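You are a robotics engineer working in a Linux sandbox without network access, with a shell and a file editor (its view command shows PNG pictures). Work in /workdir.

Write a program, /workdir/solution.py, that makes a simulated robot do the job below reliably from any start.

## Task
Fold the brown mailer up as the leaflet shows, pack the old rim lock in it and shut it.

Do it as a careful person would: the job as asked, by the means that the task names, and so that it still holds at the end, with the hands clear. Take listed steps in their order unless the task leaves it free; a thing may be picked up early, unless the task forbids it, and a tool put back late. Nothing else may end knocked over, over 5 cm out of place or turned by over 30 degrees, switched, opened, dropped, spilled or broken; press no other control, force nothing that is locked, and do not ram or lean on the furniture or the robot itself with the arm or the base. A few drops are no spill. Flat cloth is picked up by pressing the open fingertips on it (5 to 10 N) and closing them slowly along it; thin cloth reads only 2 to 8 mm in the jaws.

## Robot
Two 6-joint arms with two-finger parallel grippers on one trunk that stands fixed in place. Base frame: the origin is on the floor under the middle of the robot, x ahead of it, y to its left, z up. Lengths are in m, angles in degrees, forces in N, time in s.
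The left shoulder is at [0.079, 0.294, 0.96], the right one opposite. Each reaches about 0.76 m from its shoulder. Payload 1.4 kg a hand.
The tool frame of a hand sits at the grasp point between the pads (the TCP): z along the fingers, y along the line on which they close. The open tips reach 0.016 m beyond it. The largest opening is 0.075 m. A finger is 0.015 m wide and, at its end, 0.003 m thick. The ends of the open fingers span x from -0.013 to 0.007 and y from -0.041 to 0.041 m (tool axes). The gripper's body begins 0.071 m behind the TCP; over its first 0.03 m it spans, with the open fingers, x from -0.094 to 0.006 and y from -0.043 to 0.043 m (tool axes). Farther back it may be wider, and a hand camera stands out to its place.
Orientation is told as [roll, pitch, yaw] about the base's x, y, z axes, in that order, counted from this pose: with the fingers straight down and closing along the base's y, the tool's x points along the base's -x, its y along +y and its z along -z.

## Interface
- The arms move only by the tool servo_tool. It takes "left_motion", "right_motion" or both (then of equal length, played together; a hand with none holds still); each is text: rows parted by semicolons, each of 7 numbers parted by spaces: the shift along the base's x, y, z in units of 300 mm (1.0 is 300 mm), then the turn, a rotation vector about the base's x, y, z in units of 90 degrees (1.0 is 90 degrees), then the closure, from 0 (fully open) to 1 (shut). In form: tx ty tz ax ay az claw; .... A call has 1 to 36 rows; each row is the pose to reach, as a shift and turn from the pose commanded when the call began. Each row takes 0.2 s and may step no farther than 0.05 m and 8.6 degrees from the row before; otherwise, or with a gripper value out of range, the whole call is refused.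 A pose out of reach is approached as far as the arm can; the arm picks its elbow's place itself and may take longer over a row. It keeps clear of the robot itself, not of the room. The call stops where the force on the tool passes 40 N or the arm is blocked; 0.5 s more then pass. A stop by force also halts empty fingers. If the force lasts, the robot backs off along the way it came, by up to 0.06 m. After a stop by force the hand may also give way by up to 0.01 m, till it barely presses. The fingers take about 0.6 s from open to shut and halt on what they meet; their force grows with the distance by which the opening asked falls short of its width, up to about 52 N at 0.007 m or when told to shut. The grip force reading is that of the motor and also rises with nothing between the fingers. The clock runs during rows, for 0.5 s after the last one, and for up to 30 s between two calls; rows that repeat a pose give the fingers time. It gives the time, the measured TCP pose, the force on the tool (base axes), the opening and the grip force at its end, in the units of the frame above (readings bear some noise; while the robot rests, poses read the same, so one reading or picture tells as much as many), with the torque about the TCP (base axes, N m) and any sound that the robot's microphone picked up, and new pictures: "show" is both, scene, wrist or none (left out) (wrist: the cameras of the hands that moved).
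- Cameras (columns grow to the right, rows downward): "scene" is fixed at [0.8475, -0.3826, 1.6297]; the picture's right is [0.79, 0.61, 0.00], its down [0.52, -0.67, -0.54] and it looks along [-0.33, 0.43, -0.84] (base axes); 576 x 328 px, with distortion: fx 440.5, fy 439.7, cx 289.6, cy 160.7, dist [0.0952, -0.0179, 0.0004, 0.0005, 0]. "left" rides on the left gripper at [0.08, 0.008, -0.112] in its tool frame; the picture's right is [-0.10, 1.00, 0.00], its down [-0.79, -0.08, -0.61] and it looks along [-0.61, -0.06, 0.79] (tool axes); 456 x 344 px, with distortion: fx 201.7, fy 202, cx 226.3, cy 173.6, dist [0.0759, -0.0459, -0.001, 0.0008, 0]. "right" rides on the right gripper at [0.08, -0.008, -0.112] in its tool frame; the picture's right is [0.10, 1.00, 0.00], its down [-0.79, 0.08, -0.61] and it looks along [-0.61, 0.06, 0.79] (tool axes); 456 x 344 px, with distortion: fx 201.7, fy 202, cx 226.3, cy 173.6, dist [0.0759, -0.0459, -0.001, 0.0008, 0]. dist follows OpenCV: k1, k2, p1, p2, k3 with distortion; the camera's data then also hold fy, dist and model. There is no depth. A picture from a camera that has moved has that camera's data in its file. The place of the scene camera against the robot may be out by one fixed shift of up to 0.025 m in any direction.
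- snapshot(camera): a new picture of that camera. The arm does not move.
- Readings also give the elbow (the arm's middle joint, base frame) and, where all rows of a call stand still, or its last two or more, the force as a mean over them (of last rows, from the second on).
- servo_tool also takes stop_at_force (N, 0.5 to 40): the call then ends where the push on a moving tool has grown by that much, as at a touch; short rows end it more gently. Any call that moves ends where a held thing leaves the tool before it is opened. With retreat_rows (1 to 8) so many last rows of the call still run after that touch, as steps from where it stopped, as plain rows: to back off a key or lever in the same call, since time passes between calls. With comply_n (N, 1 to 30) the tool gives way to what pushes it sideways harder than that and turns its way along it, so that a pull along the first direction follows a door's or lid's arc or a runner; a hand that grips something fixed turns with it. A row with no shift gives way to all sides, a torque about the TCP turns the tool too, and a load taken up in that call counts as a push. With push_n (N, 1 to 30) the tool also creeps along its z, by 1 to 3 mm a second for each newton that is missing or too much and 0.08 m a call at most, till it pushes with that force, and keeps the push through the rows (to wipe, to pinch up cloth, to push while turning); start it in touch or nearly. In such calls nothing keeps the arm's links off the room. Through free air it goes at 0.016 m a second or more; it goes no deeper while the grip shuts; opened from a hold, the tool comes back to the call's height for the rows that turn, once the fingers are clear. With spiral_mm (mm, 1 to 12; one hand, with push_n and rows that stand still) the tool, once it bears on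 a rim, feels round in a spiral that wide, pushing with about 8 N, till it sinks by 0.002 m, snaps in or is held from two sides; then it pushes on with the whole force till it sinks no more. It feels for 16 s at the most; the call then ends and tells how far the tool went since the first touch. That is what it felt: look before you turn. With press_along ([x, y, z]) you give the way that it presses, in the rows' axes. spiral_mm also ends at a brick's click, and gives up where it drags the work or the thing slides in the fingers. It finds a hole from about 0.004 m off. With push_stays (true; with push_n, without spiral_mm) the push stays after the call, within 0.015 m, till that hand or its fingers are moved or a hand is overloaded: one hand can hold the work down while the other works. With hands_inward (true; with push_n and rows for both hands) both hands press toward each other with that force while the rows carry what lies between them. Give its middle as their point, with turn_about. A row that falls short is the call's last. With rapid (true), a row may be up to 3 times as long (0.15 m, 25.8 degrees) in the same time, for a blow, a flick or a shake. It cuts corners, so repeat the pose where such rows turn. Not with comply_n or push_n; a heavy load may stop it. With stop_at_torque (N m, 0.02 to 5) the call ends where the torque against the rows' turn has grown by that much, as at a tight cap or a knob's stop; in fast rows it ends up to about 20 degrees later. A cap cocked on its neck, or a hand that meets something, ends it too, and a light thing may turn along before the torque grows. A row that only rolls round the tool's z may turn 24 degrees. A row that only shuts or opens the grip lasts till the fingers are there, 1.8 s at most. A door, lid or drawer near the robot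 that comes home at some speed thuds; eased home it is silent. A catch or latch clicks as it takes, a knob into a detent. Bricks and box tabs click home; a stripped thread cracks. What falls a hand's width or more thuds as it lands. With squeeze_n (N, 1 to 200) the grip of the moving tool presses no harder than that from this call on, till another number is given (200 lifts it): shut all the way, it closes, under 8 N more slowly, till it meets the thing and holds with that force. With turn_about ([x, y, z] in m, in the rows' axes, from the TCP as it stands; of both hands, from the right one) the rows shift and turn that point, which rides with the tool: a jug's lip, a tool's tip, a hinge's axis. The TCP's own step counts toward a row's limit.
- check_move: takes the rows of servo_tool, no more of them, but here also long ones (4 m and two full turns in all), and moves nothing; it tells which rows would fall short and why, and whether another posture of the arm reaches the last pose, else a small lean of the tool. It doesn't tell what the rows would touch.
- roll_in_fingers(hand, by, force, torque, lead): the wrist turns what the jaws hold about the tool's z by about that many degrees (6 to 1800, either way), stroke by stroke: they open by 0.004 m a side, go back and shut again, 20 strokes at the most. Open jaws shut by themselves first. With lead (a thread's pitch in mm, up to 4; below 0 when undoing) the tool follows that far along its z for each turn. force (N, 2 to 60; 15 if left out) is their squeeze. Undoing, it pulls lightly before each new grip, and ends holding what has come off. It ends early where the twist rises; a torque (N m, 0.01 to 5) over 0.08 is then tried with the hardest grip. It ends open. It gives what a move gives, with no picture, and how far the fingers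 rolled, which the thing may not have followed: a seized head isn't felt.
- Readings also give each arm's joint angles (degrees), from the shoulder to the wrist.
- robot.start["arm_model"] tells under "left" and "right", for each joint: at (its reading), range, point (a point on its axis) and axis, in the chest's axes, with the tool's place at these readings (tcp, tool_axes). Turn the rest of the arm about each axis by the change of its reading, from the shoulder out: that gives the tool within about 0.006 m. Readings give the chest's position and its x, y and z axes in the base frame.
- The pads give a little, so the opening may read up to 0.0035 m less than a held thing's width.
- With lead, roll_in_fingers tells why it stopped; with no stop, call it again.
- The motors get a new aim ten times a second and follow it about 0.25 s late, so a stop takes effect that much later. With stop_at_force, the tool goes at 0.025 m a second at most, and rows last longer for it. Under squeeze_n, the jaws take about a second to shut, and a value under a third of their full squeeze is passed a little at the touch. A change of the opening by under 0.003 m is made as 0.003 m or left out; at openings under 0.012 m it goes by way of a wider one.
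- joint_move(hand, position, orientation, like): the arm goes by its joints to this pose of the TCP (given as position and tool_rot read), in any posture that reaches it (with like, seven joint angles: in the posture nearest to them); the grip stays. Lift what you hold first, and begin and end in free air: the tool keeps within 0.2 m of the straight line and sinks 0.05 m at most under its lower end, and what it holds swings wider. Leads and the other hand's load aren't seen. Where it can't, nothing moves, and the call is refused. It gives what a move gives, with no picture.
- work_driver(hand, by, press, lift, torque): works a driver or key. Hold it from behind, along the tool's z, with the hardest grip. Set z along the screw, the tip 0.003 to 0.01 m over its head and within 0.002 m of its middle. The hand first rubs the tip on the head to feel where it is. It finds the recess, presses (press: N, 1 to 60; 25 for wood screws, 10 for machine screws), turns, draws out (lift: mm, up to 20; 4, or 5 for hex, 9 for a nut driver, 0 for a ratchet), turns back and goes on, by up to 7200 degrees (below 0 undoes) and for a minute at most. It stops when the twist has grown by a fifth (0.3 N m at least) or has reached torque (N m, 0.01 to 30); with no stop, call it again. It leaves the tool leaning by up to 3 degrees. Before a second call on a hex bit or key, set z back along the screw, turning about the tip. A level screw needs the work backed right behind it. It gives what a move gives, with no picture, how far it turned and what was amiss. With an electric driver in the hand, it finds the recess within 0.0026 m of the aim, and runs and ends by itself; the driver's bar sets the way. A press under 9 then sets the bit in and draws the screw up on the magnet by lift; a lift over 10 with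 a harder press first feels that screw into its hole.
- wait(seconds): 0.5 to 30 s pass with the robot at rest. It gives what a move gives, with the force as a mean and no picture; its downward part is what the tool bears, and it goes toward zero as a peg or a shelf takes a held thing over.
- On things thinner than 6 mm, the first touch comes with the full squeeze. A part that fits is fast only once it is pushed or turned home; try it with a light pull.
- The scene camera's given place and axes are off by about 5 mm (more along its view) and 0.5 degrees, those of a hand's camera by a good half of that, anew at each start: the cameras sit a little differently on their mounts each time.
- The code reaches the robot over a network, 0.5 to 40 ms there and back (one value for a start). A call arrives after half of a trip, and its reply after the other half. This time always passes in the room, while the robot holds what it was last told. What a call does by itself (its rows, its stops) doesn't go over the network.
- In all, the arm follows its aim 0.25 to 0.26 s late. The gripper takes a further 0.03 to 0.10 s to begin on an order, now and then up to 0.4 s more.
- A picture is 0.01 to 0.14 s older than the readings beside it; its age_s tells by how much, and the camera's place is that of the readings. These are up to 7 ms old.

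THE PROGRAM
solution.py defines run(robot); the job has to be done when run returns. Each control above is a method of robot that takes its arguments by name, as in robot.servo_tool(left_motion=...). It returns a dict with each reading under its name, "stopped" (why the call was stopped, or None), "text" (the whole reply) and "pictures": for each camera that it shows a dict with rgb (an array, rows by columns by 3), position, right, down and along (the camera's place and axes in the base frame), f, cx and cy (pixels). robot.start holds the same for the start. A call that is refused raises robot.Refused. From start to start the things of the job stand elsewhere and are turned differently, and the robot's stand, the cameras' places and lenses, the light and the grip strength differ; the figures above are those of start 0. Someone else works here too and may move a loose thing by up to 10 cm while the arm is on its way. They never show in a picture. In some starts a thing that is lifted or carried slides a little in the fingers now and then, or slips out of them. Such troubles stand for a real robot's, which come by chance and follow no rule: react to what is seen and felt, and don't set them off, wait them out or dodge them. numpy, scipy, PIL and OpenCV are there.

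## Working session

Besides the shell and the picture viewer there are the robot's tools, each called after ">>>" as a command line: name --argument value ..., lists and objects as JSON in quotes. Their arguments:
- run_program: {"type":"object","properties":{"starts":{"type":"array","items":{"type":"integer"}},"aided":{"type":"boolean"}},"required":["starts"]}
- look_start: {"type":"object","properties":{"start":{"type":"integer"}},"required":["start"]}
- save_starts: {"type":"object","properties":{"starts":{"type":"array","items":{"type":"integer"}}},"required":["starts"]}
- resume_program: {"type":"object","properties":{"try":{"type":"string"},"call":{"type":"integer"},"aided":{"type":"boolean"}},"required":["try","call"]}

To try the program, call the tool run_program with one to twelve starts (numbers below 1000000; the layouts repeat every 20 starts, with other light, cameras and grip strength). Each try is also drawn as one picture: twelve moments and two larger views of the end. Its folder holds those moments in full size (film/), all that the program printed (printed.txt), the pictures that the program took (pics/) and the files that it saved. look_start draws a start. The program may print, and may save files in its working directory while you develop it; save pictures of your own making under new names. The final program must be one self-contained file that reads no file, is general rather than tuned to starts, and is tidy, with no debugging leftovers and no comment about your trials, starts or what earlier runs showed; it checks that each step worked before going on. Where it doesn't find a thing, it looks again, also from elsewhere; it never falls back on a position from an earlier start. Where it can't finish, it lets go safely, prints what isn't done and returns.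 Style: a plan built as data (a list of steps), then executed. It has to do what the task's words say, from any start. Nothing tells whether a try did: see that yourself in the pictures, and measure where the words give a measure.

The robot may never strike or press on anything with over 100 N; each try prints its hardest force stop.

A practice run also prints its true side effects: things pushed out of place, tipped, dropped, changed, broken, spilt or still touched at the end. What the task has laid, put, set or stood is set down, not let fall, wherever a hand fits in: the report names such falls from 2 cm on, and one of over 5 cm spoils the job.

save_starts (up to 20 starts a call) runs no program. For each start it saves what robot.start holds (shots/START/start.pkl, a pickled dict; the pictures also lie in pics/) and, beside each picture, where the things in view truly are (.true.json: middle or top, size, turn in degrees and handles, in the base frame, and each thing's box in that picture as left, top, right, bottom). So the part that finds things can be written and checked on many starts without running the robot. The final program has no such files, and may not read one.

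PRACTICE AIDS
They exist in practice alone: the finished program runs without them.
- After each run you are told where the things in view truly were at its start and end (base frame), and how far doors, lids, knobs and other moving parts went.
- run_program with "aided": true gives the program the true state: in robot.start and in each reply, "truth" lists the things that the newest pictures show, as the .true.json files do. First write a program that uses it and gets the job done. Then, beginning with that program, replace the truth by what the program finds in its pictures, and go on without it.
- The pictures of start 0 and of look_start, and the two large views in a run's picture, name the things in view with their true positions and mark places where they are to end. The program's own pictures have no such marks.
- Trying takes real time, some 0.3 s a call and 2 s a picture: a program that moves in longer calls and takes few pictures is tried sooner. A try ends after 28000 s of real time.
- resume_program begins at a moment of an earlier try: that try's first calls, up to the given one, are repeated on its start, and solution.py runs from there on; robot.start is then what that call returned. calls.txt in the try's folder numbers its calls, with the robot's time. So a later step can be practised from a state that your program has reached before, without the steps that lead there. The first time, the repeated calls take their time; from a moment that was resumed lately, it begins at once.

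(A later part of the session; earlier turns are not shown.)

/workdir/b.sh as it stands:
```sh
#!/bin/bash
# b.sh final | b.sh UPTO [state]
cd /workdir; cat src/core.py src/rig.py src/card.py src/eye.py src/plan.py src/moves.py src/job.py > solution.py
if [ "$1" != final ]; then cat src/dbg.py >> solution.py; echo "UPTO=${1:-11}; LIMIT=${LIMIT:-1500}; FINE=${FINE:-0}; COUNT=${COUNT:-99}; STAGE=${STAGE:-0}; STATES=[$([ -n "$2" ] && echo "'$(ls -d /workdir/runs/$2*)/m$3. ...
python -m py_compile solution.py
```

```bash
cd /workdir && sed -n 500,700p src/job.py && cat src/dbg.py
```

```text
        self.lock.pose = pose

    def set_aside(self):
        """Puts the lock down far from where it lies and from the mailer."""
        self.find_lock()
        poses = self.lock.pose + lattice((-240, 240), (-240, 240), (-60000, 60000), count=13)
        poses = poses[bare(self.eyes.views(), poses)]
        arm, grasp, pose = self.planner(lock=False).aside(LOCK_GRASPS, self.lock.pose, poses, self.mailer.cloud())
        if arm:
            self.lift_lock(arm, grasp, [way.on(pose) for way in grasp.ways])
            self.travel(arm, loaded(grasp.ways[0]).on(pose), laden=True)
            self.lower_lock(arm, grasp, pose)
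            self.find_lock()
            self.perch(arm)
        self.crowded = False

    def pack(self, step, arm, put, grasp):
        """Lifts the lock by its sides and sets it down on the floor of the tray."""
        self.lift_lock(arm, grasp, [way.on(self.mailer.pose) for way in put.ways])
        self.travel(arm, loaded(put.ways[0]).on(self.mailer.pose), laden=True)
        self.look()
        self.lower_lock(arm, put, self.mailer.pose)
        self.check_lock()
        self.perch(arm)
        views = self.look()
        if self.packed:
            self.lock.pose = search(views, 'bright', self.lock, self.mailer.pose, (0.035, 0.008, 8), FINELY,
                                    screens=self.screens())[0]
            if abs(self.lock_place()[0]) > 9:
                self.shift_lock(arm, put, -self.lock_place()[0])

    def shift_lock(self, arm, put, shift):
        """Moves the lock along the tray, out from under where a wing comes down."""
        here, there = ([way.by(sign * shift / 2, 0, 0) for way in put.ways] for sign in (-1, 1))
        self.approach(arm, here[0])
        self.do({arm: here}, step=15)
        if abs(self.arms.grip(arm, 0) - 1000 * LOCK_SIZE[1]) > 6:
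            raise Trouble('the fingers missed the lock')
        self.do({arm: [loaded(way).by(0, 0, 10) for way in (here[-1], there[-1])]}, step=8)
        self.do({arm: there[-1].but(gap=0)}, step=8)
        self.arms.grip(arm, there[-1].gap)
        self.do({arm: there[0]}, step=20)
        self.perch(arm)
        self.look()

    def lock_place(self):
        """Where the lock lies along and across the tray."""
        return (spin(2, -self.mailer.pose[2]) @ (self.lock.state[:3] - self.mailer.state[:3]))[:2]

    def in_tray(self):
        return (np.abs(self.lock_place()) < (45, 30)).all()

    def check_lock(self):
        """Sees whether the lock lies in the tray where it was set down, or else where it is."""
        if not (self.in_tray() and self.lock_shows(self.eyes.views())):
            self.find_lock()
        self.packed = self.in_tray()

    def reach_lock(self, arm, ways, then=()):
        """Goes to the first waypoint over the lock, and takes the lock's pose from there as this hand's frame."""
        before = self.lock.pose
        self.make_way(arm, [way.on(before) for way in ways] + list(then))
        self.travel(arm, lifted(ways[0], 30).on(before))
        views = self.eyes.views()
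        if not self.spot_lock(views, before, NEARBY) or moved(before, self.lock.pose, 25):
            raise Trouble('the lock has moved')
        own = [views[CAMERAS.index(arm)]]
        self.frame[arm] = self.lock.pose = search(own, 'bright', self.lock, self.lock.pose, CLOSE, FINELY)[0]

    def fetch(self, step, arm, work, _):
        """Drags the lock a little nearer with a fingertip."""
        leg = LEG * unit(self.lock_goal() - self.lock.pose)
        self.reach_lock(arm, work.ways)
        self.do({arm: work.ways}, step=10, lead=0.07)
        self.drag({arm: work.ways[-1]}, [self.lock.pose + leg], LOCK_WEIGHT)
        self.lock.pose = self.lock.pose + leg
        self.release({arm: work})

    def kink(self, step, arm, work, _):
        """Folds the tuck flap, taking it where it stands if an earlier try has left it bent."""
        lid, tuck = (self.mailer['lid'], self.mailer['tuck']) if self.mailer['lid'] + self.mailer['tuck'] > 15 else (0, 0)
        start = [way.about(on_lid(0, 0, 0, 0), (min(tuck, 70 - lid), 0, 0)).about(HINGE, (lid, 0, 0))
                 for way in work.ways[:2]]
        self.make_way(arm, [way.on(self.mailer.pose) for way in start + work.ways])
        self.approach(arm, start[0])
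        self.do({arm: start[1]}, step=15)
        if not 0.8 < self.arms.grip(arm, 0) < 7:
            raise Trouble('the fingers missed the tuck flap')
        self.do({arm: work.ways[3:-2]}, step=10)
        self.arms.grip(arm, work.ways[-2].gap)
        self.do({arm: work.ways[-1]}, step=15)
        self.finish(step, arm)

    def shut(self, step, arm, work, hold):
        """Leads the lid home, and checks on the way that it follows."""
        if hold:
            self.take(OTHER[arm], hold)
        self.make_way(arm, [way.on(self.mailer.pose) for way in work.ways])
        self.approach(arm, work.ways[0])
        for way in work.ways[1:-5]:
            if self.do({arm: way}, step=12) > 10:
                raise Trouble('the lid did not follow')
        for way in work.ways[-5:]:
            self.do({arm: way}, step=12, dwell=2)
        self.finish(step, arm, hold)

    def press(self, step, arm, work, _):
        """Presses on the lid, and feels whether it lies level with the walls."""
        self.take(arm, work)
        self.home = self.arms.where(arm).at[2] < work.ways[-1].at[2] + 8
        self.release({arm: work})

    # the plan

    def pending(self, plan):
        return [step for step in plan if not step.is_done(self)]

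    def work_off(self, plan):
        """Does the first step that is not done, again and again, till none is left or one keeps failing."""
        tries = collections.Counter()
        while steps := self.pending(plan):
            tries[steps[0], len(steps)] += 1
            if tries[steps[0], len(steps)] > TRIES:
                return
            try:
                self.attempt(plan, steps, tries[steps[0], len(steps)] > 1)
            except Trouble as trouble:
                print(f'{steps[0].name}: {trouble}')
                self.let_go()

    def attempt(self, plan, steps, again):
        """Does one step, after a new look if it is a second try or the lock's turn."""
        if not steps[0].work:
            return steps[0].play(self)
        if again:
            self.look([name for step in steps if step.stage == steps[0].stage for name in step.leaves], spans=(0.2, 0.2, 80))
        if not steps[0].leaves:
            self.check_lock()
        if steps := self.pending(plan):
            self.stage = max(self.stage, steps[0].stage)
            step, arm, work, hold = self.station(steps)
            self.dislike[work] += 4 * bool(step.leaves)
            step.play(self, step, arm, work, hold)


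SLIDES, TOWS, HIGH_TOWS = slides(), tows(15, FRONT - 5), tows(31, FRONT)
NUDGES = [pin(Way((0, 0, 20), hand(toward + camera, lean, toward)), 10, lean / 20) for toward in range(0, 360, 30)
          for camera, lean in ((180, 20), (90, 20), (270, 20), (180, 40), (90, 40), (270, 40), (90, 55), (270, 55))]
SWAYS = list(itertools.product((15, 5, 25, 35, 45), FLIPS))
LOCK_GRASPS = [lock_grasp(flip, sway) for sway, flip in SWAYS]

PLAN = [
    Survey(0, 'find the mailer, the lock and the leaflet', Job.survey),
    Clear(0, 'set the lock aside if it is in the way', Job.set_aside),
    Raise(1, 'break the back crease', Job.fold, WHOLE,
          work=break_back_crease((40, -40)), hold=press((30, -30), 64, 8, 270, (20, 0, 40)),
          least=7, slack=4, leaves={'back': 15, 'base': 0}),
    Step(2, 'raise the front wall', Job.fold, WHOLE,
         work=raise_front_wall((40, -40)), hold=press((30, -30), 16, 18, 270, (20, 0, 40)),
         least=45, slack=12, leaves={'front': 64, 'base': 8}),
    Raise(3, 'raise the back wall', Job.fold, WHOLE,
          work=back_wall((30, -30)), hold=press((30, -30, 65, -65), -18, 14, 90, (35, 44)),
          least=65, slack=5,
          leaves={'back': 89, 'base': 0, 'lid': -21, 'left back ear': -42, 'right back ear': -42}),
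    *(Step(4, f'fold the {half} {end} ear in', Job.fold, WALLED,
           work=ear(side), hold=front_grips(side),
           least=60, slack=10, leaves={f'{half} {end} ear': 90})
      for end, ear in (('back', back_ear), ('front', front_ear)) for half, side in HALVES.items()),
    *(Step(5, f'roll the {half} side wall over', Job.roll, WALLED,
           work=side_wall(side), hold=tipping_grips(side),
           least=72, leaves=dict.fromkeys((f'{half} outer', f'{half} top', f'{half} inner', 'front', 'back'), 90))
      for half, side in HALVES.items()),
    Fetch(6, 'bring the lock within reach', Job.fetch, TRAY, work=NUDGES),
    Pack(7, 'pack the lock', Job.pack, TRAY,
         work=[lock_grasp(flip, sway, (0, 3, 3), 64) for sway, flip in SWAYS], hold=LOCK_GRASPS),
    *(Step(8, f'fold the {half} wing in', Job.fold, TRAY,
           work=wing(side), hold=lid_pinch((-25 * side, -45 * side)),
           least=72, slack=20, leaves={f'{half} wing': 91, 'lid': -9})
      for half, side in HALVES.items()),
    Kink(9, 'fold the tuck flap', Job.kink, TRAY,
         work=kink_tuck(), hold=shut_lid(),
         least=54, leaves={'tuck': 65, 'lid': AJAR}),
    Shut(10, 'shut the lid', Job.shut, TRAY,
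         work=shut_lid(), leaves={'lid': 91, 'tuck': 88}),
    Tuck(11, 'tuck the flap in if it has stayed out', Job.shut, TRAY,
         work=shut_lid(44, 124, (0, 42, -42)), hold=steadying(), leaves={'lid': 91, 'tuck': 88}),
    Press(12, 'press the lid home', Job.press, TRAY,
          work=fingertip(0, -28, 51), leaves={'lid': 91}),
]


def run(robot):
    job = Job(robot)
    job.work_off(PLAN)
    undone = [step.name for step in job.pending(PLAN)]
    print('Not done: ' + ', '.join(undone) if undone else 'The lock is packed and the mailer is shut.')


import pickle, os, time, traceback
TN={'front':'front wall','back':'back wall','lid':'lid','tuck':'tuck flap'}
for sd in SIDE: TN.update({sd+' '+a:sd+' '+b for a,b in (('front ear','front ear'),('back ear','back ear'),('outer','outer wall'),('top','wall top'),('inner','inner wall'),('wing','lid wing'))})
AB={k:({'base':'tilt'}.get(k,k[:2]) if ' ' not in k else ''.join(w[0] for w in k.split())) for k in list(TN)+['base']}
class Spy:
    def __init__(s,robot,n=0): s.r=robot; s.n=n; s.start=robot.start; s.Refused=robot.Refused; s.T={}; s.t=0; s.note(robot.start)
    def note(s,r):
        s.now={t['name'].replace('brown mailer ',''):t for t in r.get('truth',[])}; s.T.update(s.now); s.t=r.get('time',s.t)
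    def __getattr__(s,name):
        def f(**k):
            s.n+=1; r=getattr(s.r,name)(**k); s.note(r); return r
        return f
def fv(x): return '('+' '.join('%.0f'%y for y in np.round(x)+0)+')'
def out(*a,f='out.txt'): print(*a,file=open(f,'a'))
def patch(J):
    R=J.robot; A=J.arms; J.log=[]
    def tp():
        m=R.T.get('brown mailer'); return np.array([*m['centre'][:2],m['yaw']]) if m else J.mailer.pose
    def ta():
        a={k:R.now[n]['now'] for k,n in TN.items() if n in R.now and 'now' in R.now[n]}
        if 'brown mailer' in R.now: a['base']=R.now['brown mailer'].get('tilt',0)
        return a
    def both_out(*a): out(*a); out(*a,f='trace.txt')
    J.out=both_out; prev={}
    send=A.send
    def send2(o,l,k):
        try: return send(o,l,k)
        finally:
            p=tp(); M=spin(2,-p[2]); c=np.array([*p[:2]*1000,0]); a=ta(); ch={k:v for k,v in a.items() if abs(v-prev.get(k,0))>=2}; prev.update(ch)
            s='  %d t%.0f box%s'%(R.n,R.t,fv(p*[1000,1000,1]))
            for h in o:
                w=A.where(h); s+=' |%s%s e%s w%.0f'%(h[0],fv(M@(w.at-c)),fv(M@(w.at-A.aim[h].at)),A.width(h))
            lk=R.now.get('old rim lock')
            if lk and math.dist(lk['centre'],prev.get('lk',(0,0,0)))>.004: prev['lk']=lk['centre']; both_out('    %d lock at'%R.n,fv(np.array(lk['centre'])*1000),lk['yaw'])
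            s+=' '+' '.join('%s=%.0f'%(AB[k],v) for k,v in ch.items()); out(s,f='trace.txt')
            for line in A.last['text'].split('\n'):
                if 'heard' in line or 'stopped' in line: both_out('    %d'%R.n,line[:90])
                elif 'out of reach' in line: both_out('    %d'%R.n,line.replace('hand out of reach, approached as far as the arm can','')[:90],*[fv(A.last[h+'_joint angles']) for h in SIDE])
    A.send=send2
    go=A.go
    def go2(paths,**k):
        paths={h:[w] if isinstance(w,Way) else list(w) for h,w in paths.items()}
        if not FINE or k.get('step',30)>20: return go(paths,**k)
        for i in range(max(map(len,paths.values()))): go({h:w[min(i,len(w)-1)] for h,w in paths.items()},**k)
    A.go=go2
    def wrap_(name,after):
        fn=getattr(J,name)
        def g(*a,**k):
            r=fn(*a,**k); after(r,*a,**k); return r
        setattr(J,name,g)
    view=J.eyes.view; seen=[]
    def view2(c):
        v=view(c); v.call=R.n; seen.append(v); return v
    J.eyes.view=view2
    def shot(views,tag):
        ims=[]
        for v in views:
            im=np.clip((v.picture['rgb']/255.)**.8*255,0,255).astype(np.uint8); im[v.hidden>0]=im[v.hidden>0]*[.8,.8,.8]+[0,0,30]
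            for t,c in zip((J.mailer,J.lock,J.leaflet),((0,255,0),(0,255,255),(255,0,255))):
                for f in t.shown():
                    p=v.project(f)
                    if np.isfinite(p).all(): cv2.polylines(im,[(16*p.clip(-9999,9999)).astype(np.int32)],True,c,1,cv2.LINE_AA,4)
            ims.append(cv2.copyMakeBorder(im,0,344-im.shape[0],0,0,0))
        os.makedirs('looks',exist_ok=True); cv2.imwrite('looks/%04d%s.jpg'%(R.n,tag),np.hstack(ims)[...,::-1])
    look=J.look
    def look2(*a,**k):
        rec=dict(before=J.mailer.state.copy(),errors=J.eyes.errors.copy(),sureness=J.eyes.sureness.copy(),a=[list(x) for x in a],k=k,last={k:v for k,v in A.last.items() if k not in('pictures','text')},edge=J.edge,leaflet=J.leaflet.state.copy(),lock=J.lock.state.copy()); del seen[:]
        try: return look(*a,**k)
        finally:
            p=tp(); e=J.mailer.pose-p; an=ta(); rec.update(after=J.mailer.state.copy(),calls=[(v.camera,v.call) for v in seen],true=p,angles=an); J.log.append(rec); shot(seen,'')
            bad=' '.join('%s %.0f/%.0f'%(AB[k],J.mailer[k],v) for k,v in an.items() if abs(J.mailer[k]-v)>8)
            err=np.r_[(spin(2,-p[2])@e)[:2]*1000,wrap(e[2])]; line='   look %d err%s cov%.2f %s'%(R.n,fv(err),np.median(cover(seen,'brown',J.mailer) or [1]),bad)
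            (both_out if bad or abs(err).max()>4.5 else lambda x:out(x,f='trace.txt'))(line)
    J.look=look2
    def lock_err(r,views,*a):
        t=R.T.get('old rim lock'); shot(views[-3:],'L')
        both_out('   lock %d %s cov%.2f'%(R.n,r,max(cover(views,'iron',J.lock,J.leaflet.shown()+J.mailer.shown()[1:]),default=0)),fv(np.r_[(J.lock.pose[:2]-t['centre'][:2])*1000,(J.lock.pose[2]-t['yaw']+90)%180-90]) if t else '')
    wrap_('spot_lock',lock_err); wrap_('stroke',lambda r,*a:out('   stroke miss %.0f'%r,f='trace.txt'))
    wrap_('carry',lambda r,o,route,end:both_out(' carried %s %d to%s miss%s'%('+'.join(h+fv(x.ways[-1].at) for h,x in o.items()),len(route),fv(end*[1000,1000,1]),fv(np.r_[(tp()-end)[:2]*1000,wrap(tp()[2]-end[2])]))))
    wrap_('station',lambda r,steps:both_out(' > %s: %s m%.0f opt %d/%s'%(r[0].name,r[1],r[0].rank(J,J.mailer.pose[None])[0,1],r[0].work.index(r[2]),r[3] and r[0].hold.index(r[3]))))
    wrap_('survey',lambda r:both_out('survey t%.0f'%R.t,J.edge.round(3),J.leaflet.pose.round(2),'\n',J.eyes.errors.round(1).tolist()))
    def seat():
        m,l=R.T['brown mailer'],R.T['old rim lock']; return fv((spin(2,-m['yaw'])@(np.array(l['centre'])-m['centre']))*1000)+'%.0f'%wrap(l['yaw']-m['yaw'])
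    wrap_('shift_lock',lambda r,arm,put,shift:both_out('  shifted by %.0f'%shift)); J.seat=seat
    att=J.attempt
    def att2(plan,steps,again):
        pickle.dump(dict(n=R.n,arms={k:getattr(A,k) for k in('errors','heading','command','clicks','adrift')},aim={h:a.__dict__ for h,a in A.aim.items()},eyes={k:getattr(J.eyes,k) for k in('errors','sureness','mounts')},things=[t.state for t in(J.mailer,J.lock,J.leaflet)],edge=J.edge,packed=J.packed,crowded=J.crowded,stage=J.stage,doubted=[PLAN.index(k) for k in J.doubted],played={PLAN.index(k):v for k,v in J.played.items()},dislike={(i,j):J.dislike[o] for i,p in enumerate(PLAN) for j,o in enumerate(p.work) if J.dislike[o]},start=R.start,T=R.T),open('m%d.pkl'%R.n,'wb'))
        both_out('MARK %d t%.0f stage %d'%(R.n,R.t,steps[0].stage)); J.packed and steps[0].stage in(8,10) and both_out('  seat',seat()); pickle.dump(J.log,open('log.pkl','wb'))
        J.count=getattr(J,'count',0)+1
        if R.t>LIMIT or steps[0].stage>UPTO or J.count>COUNT: raise KeyboardInterrupt
        try: att(plan,steps,again)
        except Trouble as e: both_out('TROUBLE %d'%R.n,e); raise
    J.attempt=att2
def run(robot):
    spy=Spy(robot); d=None
    for f in STATES:
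        x=pickle.load(open(f,'rb'))
        if np.allclose(x['start']['chest position'],robot.start['chest position'],atol=1) and len(STATES)==1: d=x
    if d: spy.start=dict(robot.start,pictures=d['start']['pictures']); spy.n=d['n']; spy.T={**d['T'],**spy.T}
    J=Job(spy); t0=time.time()
    if d:
        J.arms.__dict__.update(d['arms']); J.arms.aim={h:Way(**a) for h,a in d['aim'].items()}; J.eyes.__dict__.update(d['eyes']); J.edge=d['edge']; J.packed=d['packed']; J.crowded=d.get('crowded'); J.surveyed=True
        J.stage=d.get('stage',int(os.environ.get('X',STAGE))); J.doubted={PLAN[k] for k in d.get('doubted',[])}; J.played.update({PLAN[k]:v for k,v in d.get('played',{}).items()}); J.dislike.update({PLAN[i].work[j]:v for (i,j),v in d.get('dislike',{}).items()})
        for t,st in zip((J.mailer,J.lock,J.leaflet),d['things']): t.state=st
    if d and STAGE:
        for c in CAMERAS: spy.snapshot(camera=c)
        J.stage=STAGE; J.doubted=set(); J.dislike.clear(); m=spy.T['brown mailer']; J.mailer.pose=(*m['centre'][:2],m['yaw'])
        J.mailer.bend({k:spy.T[n]['now'] for k,n in TN.items() if n in spy.T and 'now' in spy.T[n]})
        J.played.update({s:globals().get('PLAYED',0) for s in PLAN if s.stage==5})
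        l=spy.T['old rim lock']; J.lock.pose=(*l['centre'][:2],l['yaw'])
        for h in SIDE: J.arms.adrift.add(h); J.arms.aim[h]=J.arms.aim[h].but(gap=J.arms.width(h)); J.arms.relax(h)
    patch(J)
    try:
        if globals().get('BELIEF'):
            s=[s for s in PLAN if s.stage==5][1]; J.mailer.bend({k:90 for k in list(s.leaves)[:3]}); J.doubted.add(s); J.played[s]=1; J.look([n for t in PLAN if t.stage==5 and not t.is_done(J) for n in t.leaves],spans=(.2,.2,80))
        J.work_off(PLAN)
    except Trouble as e: J.out('TROUBLE',e)
    except KeyboardInterrupt: pass
    except Exception: J.out('\n'.join(traceback.format_exc().split('\n')[-8:]))
    pickle.dump(J.log,open('log.pkl','wb'))
    J.out('END t%.0f real%.0f'%(spy.t,time.time()-t0),[s.name for s in PLAN if not s.is_done(J)][:2],' '.join('%s%.0f'%(AB[k],spy.T[n]['now']) for k,n in TN.items() if n in spy.T and 'now' in spy.T[n] and abs(spy.T[n]['now']-90)>6))
```

```bash
cd /workdir && ls runs/120_start512/pics | grep scene.png | tr '\n' ' ' | sed 's/_scene.png//g'; echo; awk '{print $1,$2,$4}' runs/120_start512/calls.txt | grep -v servo_tool | awk 'NR%3==1' | tr '\n' ';' | cut -c1-3000; cat mont.py; cat src/eye.py | sed -n 1,297p | grep -n "def scan" -A40
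```

```text
000 003 009 015 021 028 032 038 045 063 066 071 078 097 1004 100 106 112 129 132 137 143 164 168 174 189 194 200 227 231 237 293 296 301 313 318 326 364 369 377 391 394 399 422 439 453 458 466 478 482 490 527 530 534 542 575 578 583 595 600 608 626 630 638 656 659 664 676 681 689 722 727 735 768 773 781 814 818 826 859 862 867 879 884 892 925 930 938 971 974 979 991 996 
1 0.1 snapshot;6 14.2 snapshot;11 24.5 snapshot;16 36.8 snapshot;21 49.3 snapshot;24 56.7 snapshot;29 85.6 snapshot;35 92.8 snapshot;50 110.9 snapshot;53 112.8 snapshot;57 135.8 snapshot;63 143.2 snapshot;78 160.8 joint_move;82 163.8 snapshot;85 165.6 snapshot;90 190.8 snapshot;96 200.6 snapshot;112 222.4 snapshot;115 224.2 snapshot;120 235.6 snapshot;126 245.3 snapshot;146 268.5 snapshot;150 273.1 snapshot;156 280.4 snapshot;170 301.7 snapshot;175 309.7 snapshot;181 318.2 snapshot;207 349.9 snapshot;211 355.0 snapshot;217 362.4 snapshot;270 436.9 snapshot;273 439.5 snapshot;278 457.9 snapshot;290 475.9 snapshot;295 483.4 snapshot;303 494.8 snapshot;340 541.9 snapshot;345 550.2 snapshot;353 562.6 snapshot;367 588.2 snapshot;370 590.0 snapshot;375 604.0 snapshot;397 625.5 snapshot;403 631.3 joint_move;415 638.3 snapshot;427 654.1 snapshot;432 662.1 snapshot;440 672.6 snapshot;452 696.9 snapshot;456 701.6 snapshot;464 713.2 snapshot;500 758.4 snapshot;503 760.2 snapshot;507 764.9 snapshot;515 775.8 snapshot;547 818.3 snapshot;550 820.3 snapshot;555 831.9 snapshot;567 848.5 snapshot;572 856.2 snapshot;580 867.7 snapshot;598 895.2 snapshot;602 903.0 snapshot;610 913.6 snapshot;628 940.1 snapshot;631 944.1 snapshot;636 955.9 snapshot;648 970.7 snapshot;653 978.2 snapshot;661 989.3 snapshot;694 1029.7 snapshot;699 1040.3 snapshot;707 1051.5 snapshot;740 1092.2 snapshot;745 1102.1 snapshot;753 1112.9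 snapshot;786 1154.3 snapshot;790 1161.3 snapshot;798 1172.5 snapshot;831 1213.3 snapshot;834 1217.5 snapshot;839 1230.1 snapshot;851 1245.1 snapshot;856 1252.9 snapshot;864 1263.8 snapshot;897 1305.3 snapshot;902 1315.2 snapshot;910 1325.6 snapshot;943 1366.1 snapshot;946 1370.1 snapshot;951 1381.2 snapshot;963 1396.2 snapshot;968 1403.5 snapshot;976 1416.6 snapshot;1000 1444.0 joint_move;
import sys,cv2,numpy as np,glob
d=glob.glob('runs/'+sys.argv[1]+'*')[0]; cols=int(sys.argv[2]); ims=[]
for n in sys.argv[3:]:
    f=glob.glob('%s/pics/%03d_*.png'%(d,int(n)))
    im=cv2.imread(f[0]) if f else np.zeros((344,456,3),np.uint8)
    if im.shape[1]>456: im=im[:,60:516]
    im=cv2.copyMakeBorder(im,0,344-im.shape[0],0,0,0); cv2.putText(im,n,(5,20),0,.6,(0,255,255),2); ims.append(im)
while len(ims)%cols: ims.append(ims[0]*0)
cv2.imwrite('/tmp/m.png',np.vstack([np.hstack(ims[i:i+cols]) for i in range(0,len(ims),cols)]))
195:def scan(maps, thing, names, angles):
196-    """Sets creases to the one angle that agrees best with the pictures, favouring the angles that they have."""
197-    usual, tries = thing.state, []
198-    for change in [{}] + [dict.fromkeys(names, angle) for angle in angles]:
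199-        thing.state = usual.copy()
200-        thing.bend(change)
201-        tries.append((agreement(maps, thing) - 5 * np.abs(thing.state - usual).max(), thing.state))
202-    thing.state = max(tries, key=lambda entry: entry[0])[1]
203-
204-
205-def table_edge(views, mailer):
206-    """The table's edge between the robot and the mailer, as its inward normal and its offset.
207-
208-    It is the line where the grey begins, with nothing but grey behind it."""
209-    layers = [(view, np.where(view.shade() > -0.9, view.layer('grey', mailer.shown()), np.nan)) for view in views]
210-    near, behind = mailer.pose[:2], lattice((30, 150), (-300, 350), (0, 0), count=8)[::8] + (0, 0, TABLE)
211-    angle, gap = np.degrees(np.arctan2(near[1], near[0])), 0.13
212-    for turns, gaps, inset in ((80, 0.17, 0.012), (5, 0.016, 0.005), (1, 0.004, 0.003)):
213-        grid = np.meshgrid(angle + turns * np.linspace(-1, 1, 41), gap + gaps * np.linspace(-1, 1, 29))
214-        angles, gaps = np.reshape(grid, (2, -1))
215-        lines = np.column_stack([near - gaps[:, None] * np.transpose(cs(angles)), angles])
216-        pairs = np.array([[(s * inset, along, TABLE) for s in (1, -1)] for along in np.linspace(-0.3, 0.35, 60)])
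217-        grey = np.hstack([sample(layer, view.project(placed(behind, lines))) for view, layer in layers])
218-        floor = np.nansum(1 - grey, 1) / (np.isfinite(grey).sum(1) + 5)
219-        best = np.argmax(contrast(layers, pairs, lines, 'grey') - 100 * inset * floor)
220-        angle, gap = angles[best], gaps[best]
221-    return np.array([*cs(angle), near @ cs(angle) - gap])
222-
223-
224-class Eyes:
225-    """Takes pictures and fits the mailer to them, along with the errors of the arms and of the cameras."""
226-
227-    def __init__(self, arms):
228-        self.arms, self.errors, self.mounts = arms, np.tile(np.r_[USUAL, np.zeros(6)], (3, 1)), {}
229-        self.sureness = np.diag(np.ravel([ERRORS['hand'], ERRORS['hand'], ERRORS['scene']]) ** -2.0)
230-        self.lesson = self.errors, self.sureness
231-        for arm in SIDE:
232-            (tcp, axes), picture = arms.reading(arm), arms.robot.start['pictures'][arm]
233-            self.mounts[arm] = axes.T @ (picture['position'] - tcp), axes.T @ axes_of(picture)
234-
235-    def view(self, camera):
```

```bash
cd /workdir && ls runs/120_start512/pics | sed -n 160,345p | tr '\n' ' ' | sed 's/\.png//g; s/[0-9]*_[a-z]*\.json//g' | tr -s ' '; python - <<'EOF'
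import cv2,glob,numpy as np
d='runs/120_start512/pics/'
ns=[293,313,326,364,377,391,399,422,453,466,478,490,527,542,575,583]
ims=[]
for n in ns:
    im=cv2.imread(glob.glob(d+'%03d_scene.png'%n)[0])[60:300,170:490]
    im=cv2.resize(im,None,fx=1.2,fy=1.2); cv2.putText(im,str(n),(5,20),0,.6,(0,255,255),2); ims.append(im)
cv2.imwrite('/tmp/m.png',np.vstack([np.hstack(ims[i:i+4]) for i in range(0,16,4)]))
EOF
```

```text
193_right 194_scene 198_left 199_right 200_scene 225_left 226_right 227_scene 229_left 230_right 231_scene 235_left 236_right 237_scene 291_left 292_right 293_scene 294_left 295_right 296_scene 299_left 300_right 301_scene 311_left 312_right 313_scene 316_left 317_right 318_scene 324_left 325_right 326_scene 362_left 363_right 364_scene 367_left 368_right 369_scene 375_left 376_right 377_scene 389_left 390_right 391_scene 392_left 393_right 394_scene 397_left 398_right 399_scene 420_left 421_right 422_scene 437_left 438_right 439_scene 451_left 452_right 453_scene 456_left 457_right 458_scene 464_left 465_right 466_scene 476_left 477_right 478_scene 480_left 481_right 482_scene 488_left 489_right 490_scene 525_left 526_right 527_scene 528_left 529_right 530_scene 532_left 533_right 534_scene 540_left 541_right 542_scene 573_left 574_right 575_scene 576_left 577_right 578_scene 581_left 
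```

View /tmp/m.png

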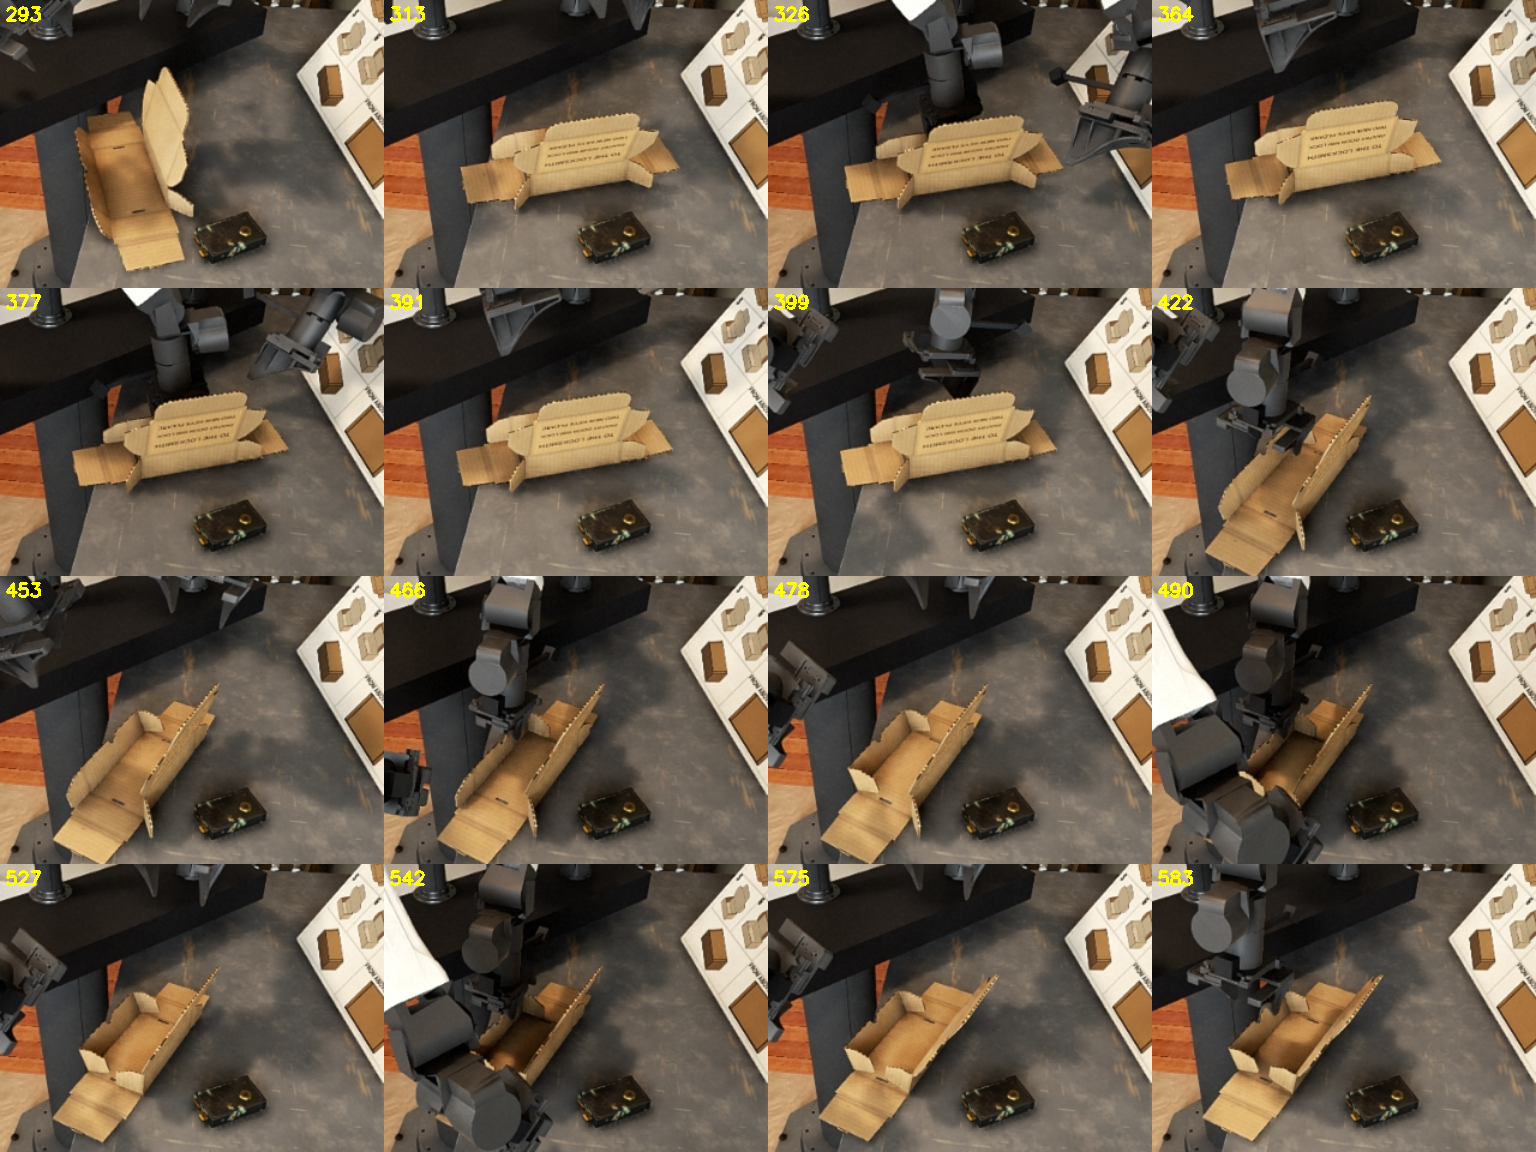

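```bash
cd /workdir && FINE=0 LIMIT=760 ./b.sh 4
```

```text
(no output)
```

>>> run_program --starts '[512]' --aided true

```text
start 512: the program ran to its end; ended at 720 s after 439 calls; force stops 0; side effects: none; picture: runs/121_start512/film.png
truly, at the start (base frame, m): brown mailer middle [0.264, 0.129, 0.741], turned -11.0 degrees; old rim lock middle [0.513, -0.032, 0.75], turned -102.0 degrees; brown mailer inside top [0.264, 0.133, 0.743], turned -11.0 degrees; brown mailer back wall middle [0.277, 0.202, 0.741], turned to -0.0 degrees (shut 90.0, open 0.0); brown mailer lid middle [0.29, 0.272, 0.741], turned to -0.0 degrees (shut 90.0, open 0.0); brown mailer right lid wing middle [0.383, 0.256, 0.741], turned to 0.0 degrees (shut 90.0, open 0.0); brown mailer right back ear middle [0.381, 0.181, 0.741], turned to 0.0 degrees (shut 90.0, open 0.0); brown mailer tuck flap middle [0.303, 0.339, 0.741], turned to -0.0 degrees (shut 90.0, open 0.0); brown mailer right outer wall middle [0.374, 0.109, 0.741], turned to -0.0 degrees (shut 90.0, open 0.0); brown mailer right wall top middle [0.401, 0.104, 0.741], turned to 0.0 degrees (shut 90.0, open 0.0); brown mailer left lid wing middle [0.198, 0.291, 0.741], turned to 0.0 degrees (shut 90.0, open 0.0); mailer leaflet middle [0.506, 0.391, 0.873], turned -33.0 degrees; brown mailer left back ear middle [0.173, 0.22, 0.741], turned to 0.0 degrees (shut 90.0, open 0.0); brown mailer right inner wall middle [0.427, 0.099, 0.741], turned to 0.0 degrees (shut 90.0, open 0.0); brown mailer front wall middle [0.25, 0.057, 0.741], turned to 0.0 degrees (shut 90.0, open 0.0); brown mailer right front ear middle [0.355, 0.039, 0.741], turned to -0.0 degrees (shut 90.0, open 0.0)
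truly, at the end (base frame, m): brown mailer middle [0.461, -0.117, 0.741], turned -81.0 degrees; old rim lock middle [0.675, 0.052, 0.75], turned -45.0 degrees; brown mailer inside top [0.465, -0.116, 0.743], turned -81.0 degrees; brown mailer left lid wing middle [0.52, -0.011, 0.833], turned to -0.1 degrees (shut 90.0, open 0.0); brown mailer left back ear middle [0.477, -0.027, 0.766], turned to 88.0 degrees (shut 90.0, open 0.0); brown mailer left front ear middle [0.408, -0.04, 0.771], turned to 92.7 degrees (shut 90.0, open 0.0); brown mailer tuck flap middle [0.564, -0.1, 0.894], turned to 1.3 degrees (shut 90.0, open 0.0); brown mailer lid middle [0.535, -0.104, 0.832], turned to -20.2 degrees (shut 90.0, open 0.0); brown mailer left wall top middle [0.438, 0.021, 0.742], turned to -0.0 degrees (shut 90.0, open 0.0); brown mailer left outer wall middle [0.442, -0.006, 0.742], turned to 0.1 degrees (shut 90.0, open 0.0); brown mailer left inner wall middle [0.434, 0.048, 0.742], turned to -0.0 degrees (shut 90.0, open 0.0); brown mailer back wall middle [0.512, -0.108, 0.766], turned to 84.2 degrees (shut 90.0, open 0.0); brown mailer front wall middle [0.402, -0.126, 0.763], turned to 65.4 degrees (shut 90.0, open 0.0); brown mailer right lid wing middle [0.551, -0.197, 0.833], turned to -1.4 degrees (shut 90.0, open 0.0); brown mailer right front ear middle [0.435, -0.206, 0.771], turned to 91.7 degrees (shut 90.0, open 0.0); brown mailer right back ear middle [0.505, -0.198, 0.766], turned to 83.9 degrees (shut 90.0, open 0.0)
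truly, parts that move: brown mailer back wall turns from 90 (shut) to 0 (open) degrees: -0 at the start, -0 to 159.8 on the way, 84.2 at the end; brown mailer lid turns from 90 (shut) to 0 (open) degrees: -0 at the start, -40.8 to 5.3 on the way, -20.2 at the end; brown mailer right lid wing turns from 90 (shut) to 0 (open) degrees: 0 at the start, -4.3 to 0.1 on the way, -1.4 at the end; brown mailer right back ear turns from 90 (shut) to 0 (open) degrees: 0 at the start, -75.7 to 149 on the way, 83.9 at the end; brown mailer tuck flap turns from 90 (shut) to 0 (open) degrees: -0 at the start, -0 to 2.2 on the way, 1.3 at the end; brown mailer right outer wall turns from 90 (shut) to 0 (open) degrees: -0 at the start, -0 to 1.1 on the way, 0.2 at the end; brown mailer right wall top turns from 90 (shut) to 0 (open) degrees: 0 at the start, 0 to 0.2 on the way, 0.1 at the end; brown mailer left lid wing turns from 90 (shut) to 0 (open) degrees: 0 at the start, -0.1 to 0.1 on the way, -0.1 at the end
break the back crease: the lock may be in the way
```

```bash
cd /workdir; grep joint_move runs/120_start513/calls.txt | tr '\n' ';'; echo; sed -n 100,260p runs/120_start513/calls.txt | awk '{printf "%s:%s%s ", $1,$2,($4=="servo_tool"?"":substr($4,1,2))}'; echo; grep -n "LEAD" src/core.py; sed -n 1,118p src/moves.py; grep -h "blocked" runs/*/out.txt | grep TROUBLE | wc -l
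```

```text
164 294.9 s joint_move;165 295.6 s joint_move;191 329.5 s joint_move;192 330.2 s joint_move;248 412.8 s joint_move;249 413.5 s joint_move;297 462.7 s joint_move;298 463.5 s joint_move;723 1105.9 s joint_move;
100:194.5 101:195.2 102:196.3 103:197.7 104:200.6 105:203.6 106:203.6sn 107:203.6sn 108:203.6sn 109:205.5sn 110:205.5sn 111:205.6sn 112:222.1 113:225.0 114:225.0sn 115:225.1sn 116:225.1sn 117:228.0 118:229.5 119:232.1 120:232.8 121:233.5 122:234.2 123:235.3 124:236.7 125:239.6 126:239.6sn 127:239.7sn 128:239.7sn 129:244.4 130:244.4sn 131:244.5sn 132:244.5sn 133:247.3 134:248.8 135:254.2 136:254.2sn 137:254.2sn 138:254.2sn 139:257.0 140:259.9 141:260.6 142:261.4 143:264.5 144:268.4 145:269.6 146:271.0 147:273.9 148:273.9sn 149:274.0sn 150:274.0sn 151:279.2 152:279.2sn 153:279.3sn 154:279.3sn 155:281.8 156:283.7 157:288.3 158:288.3sn 159:288.3sn 160:288.4sn 161:291.0 162:292.9 163:294.1 164:294.9jo 165:295.6jo 166:296.4 167:297.1 168:297.9 169:299.6 170:300.3 171:301.1 172:302.8 173:305.7 174:308.7 175:308.7sn 176:308.7sn 177:308.8sn 178:313.9 179:313.9sn 180:313.9sn 181:314.0sn 182:316.5 183:318.5 184:322.8 185:322.9sn 186:322.9sn 187:322.9sn 188:325.6 189:327.6 190:328.8 191:329.5jo 192:330.2jo 193:331.0 194:331.7 195:332.4 196:334.1 197:334.9 198:335.6 199:337.3 200:340.3 201:343.2 202:343.2sn 203:343.3sn 204:343.3sn 205:345.4sn 206:345.4sn 207:345.4sn 208:362.4 209:362.4sn 210:362.4sn 211:362.5sn 212:365.0 213:366.5 214:369.4 215:369.5sn 216:369.5sn 217:369.5sn 218:371.9 219:373.5 220:375.0 221:375.7 222:376.4 223:377.2 224:377.9 225:378.6 226:379.8 227:381.1 228:384.0 229:387.1 230:387.1sn 231:387.1sn 232:387.1sn 233:391.6 234:394.5 235:394.5sn 236:394.5sn 237:394.6sn 238:397.1 239:399.1 240:405.0 241:405.0sn 242:405.0sn 243:405.1sn 244:407.8 245:410.1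 246:410.8 247:412.0 248:412.8jo 249:413.5jo 250:414.2 251:414.9 252:415.7 253:417.4 254:418.1 255:418.8 256:420.6 257:423.5 258:426.5 259:426.5sn 260:426.5sn 
83:LEAD = 0.1
196:        slack = np.minimum(slack, (LEAD + 0.028 - np.linalg.norm(tcp - real[0], axis=-1)) / 2)


# ---------------------------------------------------------------- the hands' moves, in the mailer's frame

FLIPS = (1, -1)
SET, AJAR = 6.0, -16
SWEEPS = [(180, 45, 1, 15), (160, 45, 1, 0), (200, 45, 1, 30), (180, 45, -1, 30), (135, 45, 1, -15)]
SWEPT = (0, 35, 65, 95, 115)


def lifted(way, by=70):
    return way.slack().by(0, 0, by)


def lift_edge(u, hinge, radius, angles, axes, moment=190, depth=10, insist=0):
    """The flat of the fingers carries the free edge of a panel up, as it turns about a crease along u."""
    return [Way((u, hinge - radius * c + depth, radius * s - 5 - 1.3 * depth), axes, np.array([0, s, c]) * moment / radius,
                insist=insist) for c, s in zip(*cs(angles))]


def push_round(u, hinge, radius, angles, axes, moment=190, height=1.5, insist=0):
    """The fingertips push a panel round a crease along u."""
    return [Way((u, hinge - radius * c - 4 * s, height + radius * s - 4 * c), axes, np.array([0, s, c]) * moment / radius,
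                insist=insist) for c, s in zip(*cs(angles))]


def eased(ways):
    """Back along these waypoints, just clear of the card as it springs after the fingers."""
    return [way.slack().by(*unit(way.push) * -8) for way in ways[::-1]]


def pin(way, force, cost, **keeps):
    return Option([lifted(way, 90), lifted(way, 12), way, way.but(push=(0, 0, -force))], cost, **keeps)


def press(places, v, force, toward, leans, sways=(10, 30, -15)):
    """Ways to pin the card to the table with the fingertips, their flat lying along the creases."""
    return [pin(Way((u, v, 3), blade(toward, lean, flip, sway)), force, abs(sway - 10) / 20 + k, base=0)
            for u in places for k, lean in enumerate(leans) for flip in FLIPS for sway in sways]


def fingertip(u, v, z=3):
    """Ways to press on a level panel with the shut fingers."""
    return [pin(Way((u, v, z), hand(camera, sway, camera + 180)), 8, abs(sway - 15) / 10)
            for camera in range(0, 360, 45) for sway in (10, 25, 38, -15)]


def slides():
    """One hand only shifts the flat blank; it takes two, far apart, to turn it. It lags behind the fingers."""
    left, right, lid, middle = fingertip(-120, 0), fingertip(120, 0), fingertip(0, 160), fingertip(0, 0)
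    pairs = (left, right), (lid, right), (left, lid), (lid, middle), (middle, lid)
    return ([Grasp({arm: options}, 2, False, (0.78, 0.78, 1)) for arm in SIDE for options in (middle, lid)]
            + [Grasp(dict(zip(SIDE, pair)), 2 + k, True, (0.75, 0.75, 0.62)) for k, pair in enumerate(pairs)])


def pinch(places, force=0, lowest=15, v=FRONT - 5):
    """Ways to take the front wall between the fingers and to hold it upright, pressing down with a force."""
    options = []
    for u, flip, (sway, z) in itertools.product(places, FLIPS, ((10, 15), (30, 15), (-10, 15), (-20, 28), (42, 28))):
        z = max(z, lowest)
        breadth = (48 - z) * np.tan(np.radians([-max(sway, 0), 45 - sway])) + (-7, 5)
        if np.abs(u + flip * breadth).max() < 74:
            way = Way((u, v, z), blade(90, 0, flip, sway))
            wide, cost = way.but(gap=OPEN), abs(sway - 15) / 10 + (z - lowest) / 3
            options.append(Option([wide.by(0, 0, 90 - z), wide, way, way.but(push=(0, 0, -force))], cost, front=90))
    return options


def tows(lowest, v):
    return [Grasp({arm: [option]}, option.cost) for arm in SIDE for option in pinch((25, -25, 45, -45), 0, lowest, v)]


def front_grips(side, force=6):
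    """Pinches that leave one side of the mailer free."""
    return pinch((-25 * side, -44 * side, -58 * side), force)


def tipped(way, side, angle=13):
    return way.slack().about((-END * side, 0, 0), (0, -angle * side, 0))


def tipping_grips(side):
    options = front_grips(side, 10)
    for option in options:
        option.keys.append(tipped(option.ways[-1], side))
    return options


def from_below(places):
    """The ways in under the front wall, where it overhangs the table's edge."""
    for u, lean, flip, sway in itertools.product(places, (45, 32), FLIPS, (10, 25, -10, -25, 32)):
        axes, cost = blade(90, lean, flip, sway), abs(sway - 10) / 20 + (45 - lean) / 2
        above = Way((u, -111, 50), blade(90, 20, flip, sway))
        yield u, [above, above.by(0, 0, -68), Way((u, -90, -20), axes)], axes, cost


def break_back_crease(places):
    options = []
    for u, ways, axes, cost in from_below(places):
        up = lift_edge(u, BACK, 146.5, (10, 20, 31), axes) + lift_edge(u, BACK, 146.5, [46], axes, insist=5)
        options.append(Option(ways + up + eased(up[:3]) + [ways[0].by(0, 0, -35), ways[0]], cost))
    return options


def raise_front_wall(places):
    options = []
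    for u, ways, axes, cost in from_below(places):
        over = push_round(u, FRONT, 37, (55, 75, 95, 115), axes, insist=7)
        ways += lift_edge(u, FRONT, 47.5, (10, 25), axes) + lift_edge(u, FRONT, 47.5, [42], axes, insist=5)
        ways += over[:-1] + [over[-1].but(stay=3)] + eased(over[:-1])
        options.append(Option(ways + [Way((u, -95, 35), axes), Way((u, -100, 70), axes)], cost))
        options[-1].keys.append(over[0].but(push=1.8 * over[0].push))
    return options


def back_wall(places):
    """The fingers first swing the lid up by its edge, then come in low behind it and push the wall far past square."""
    options = []
38
```

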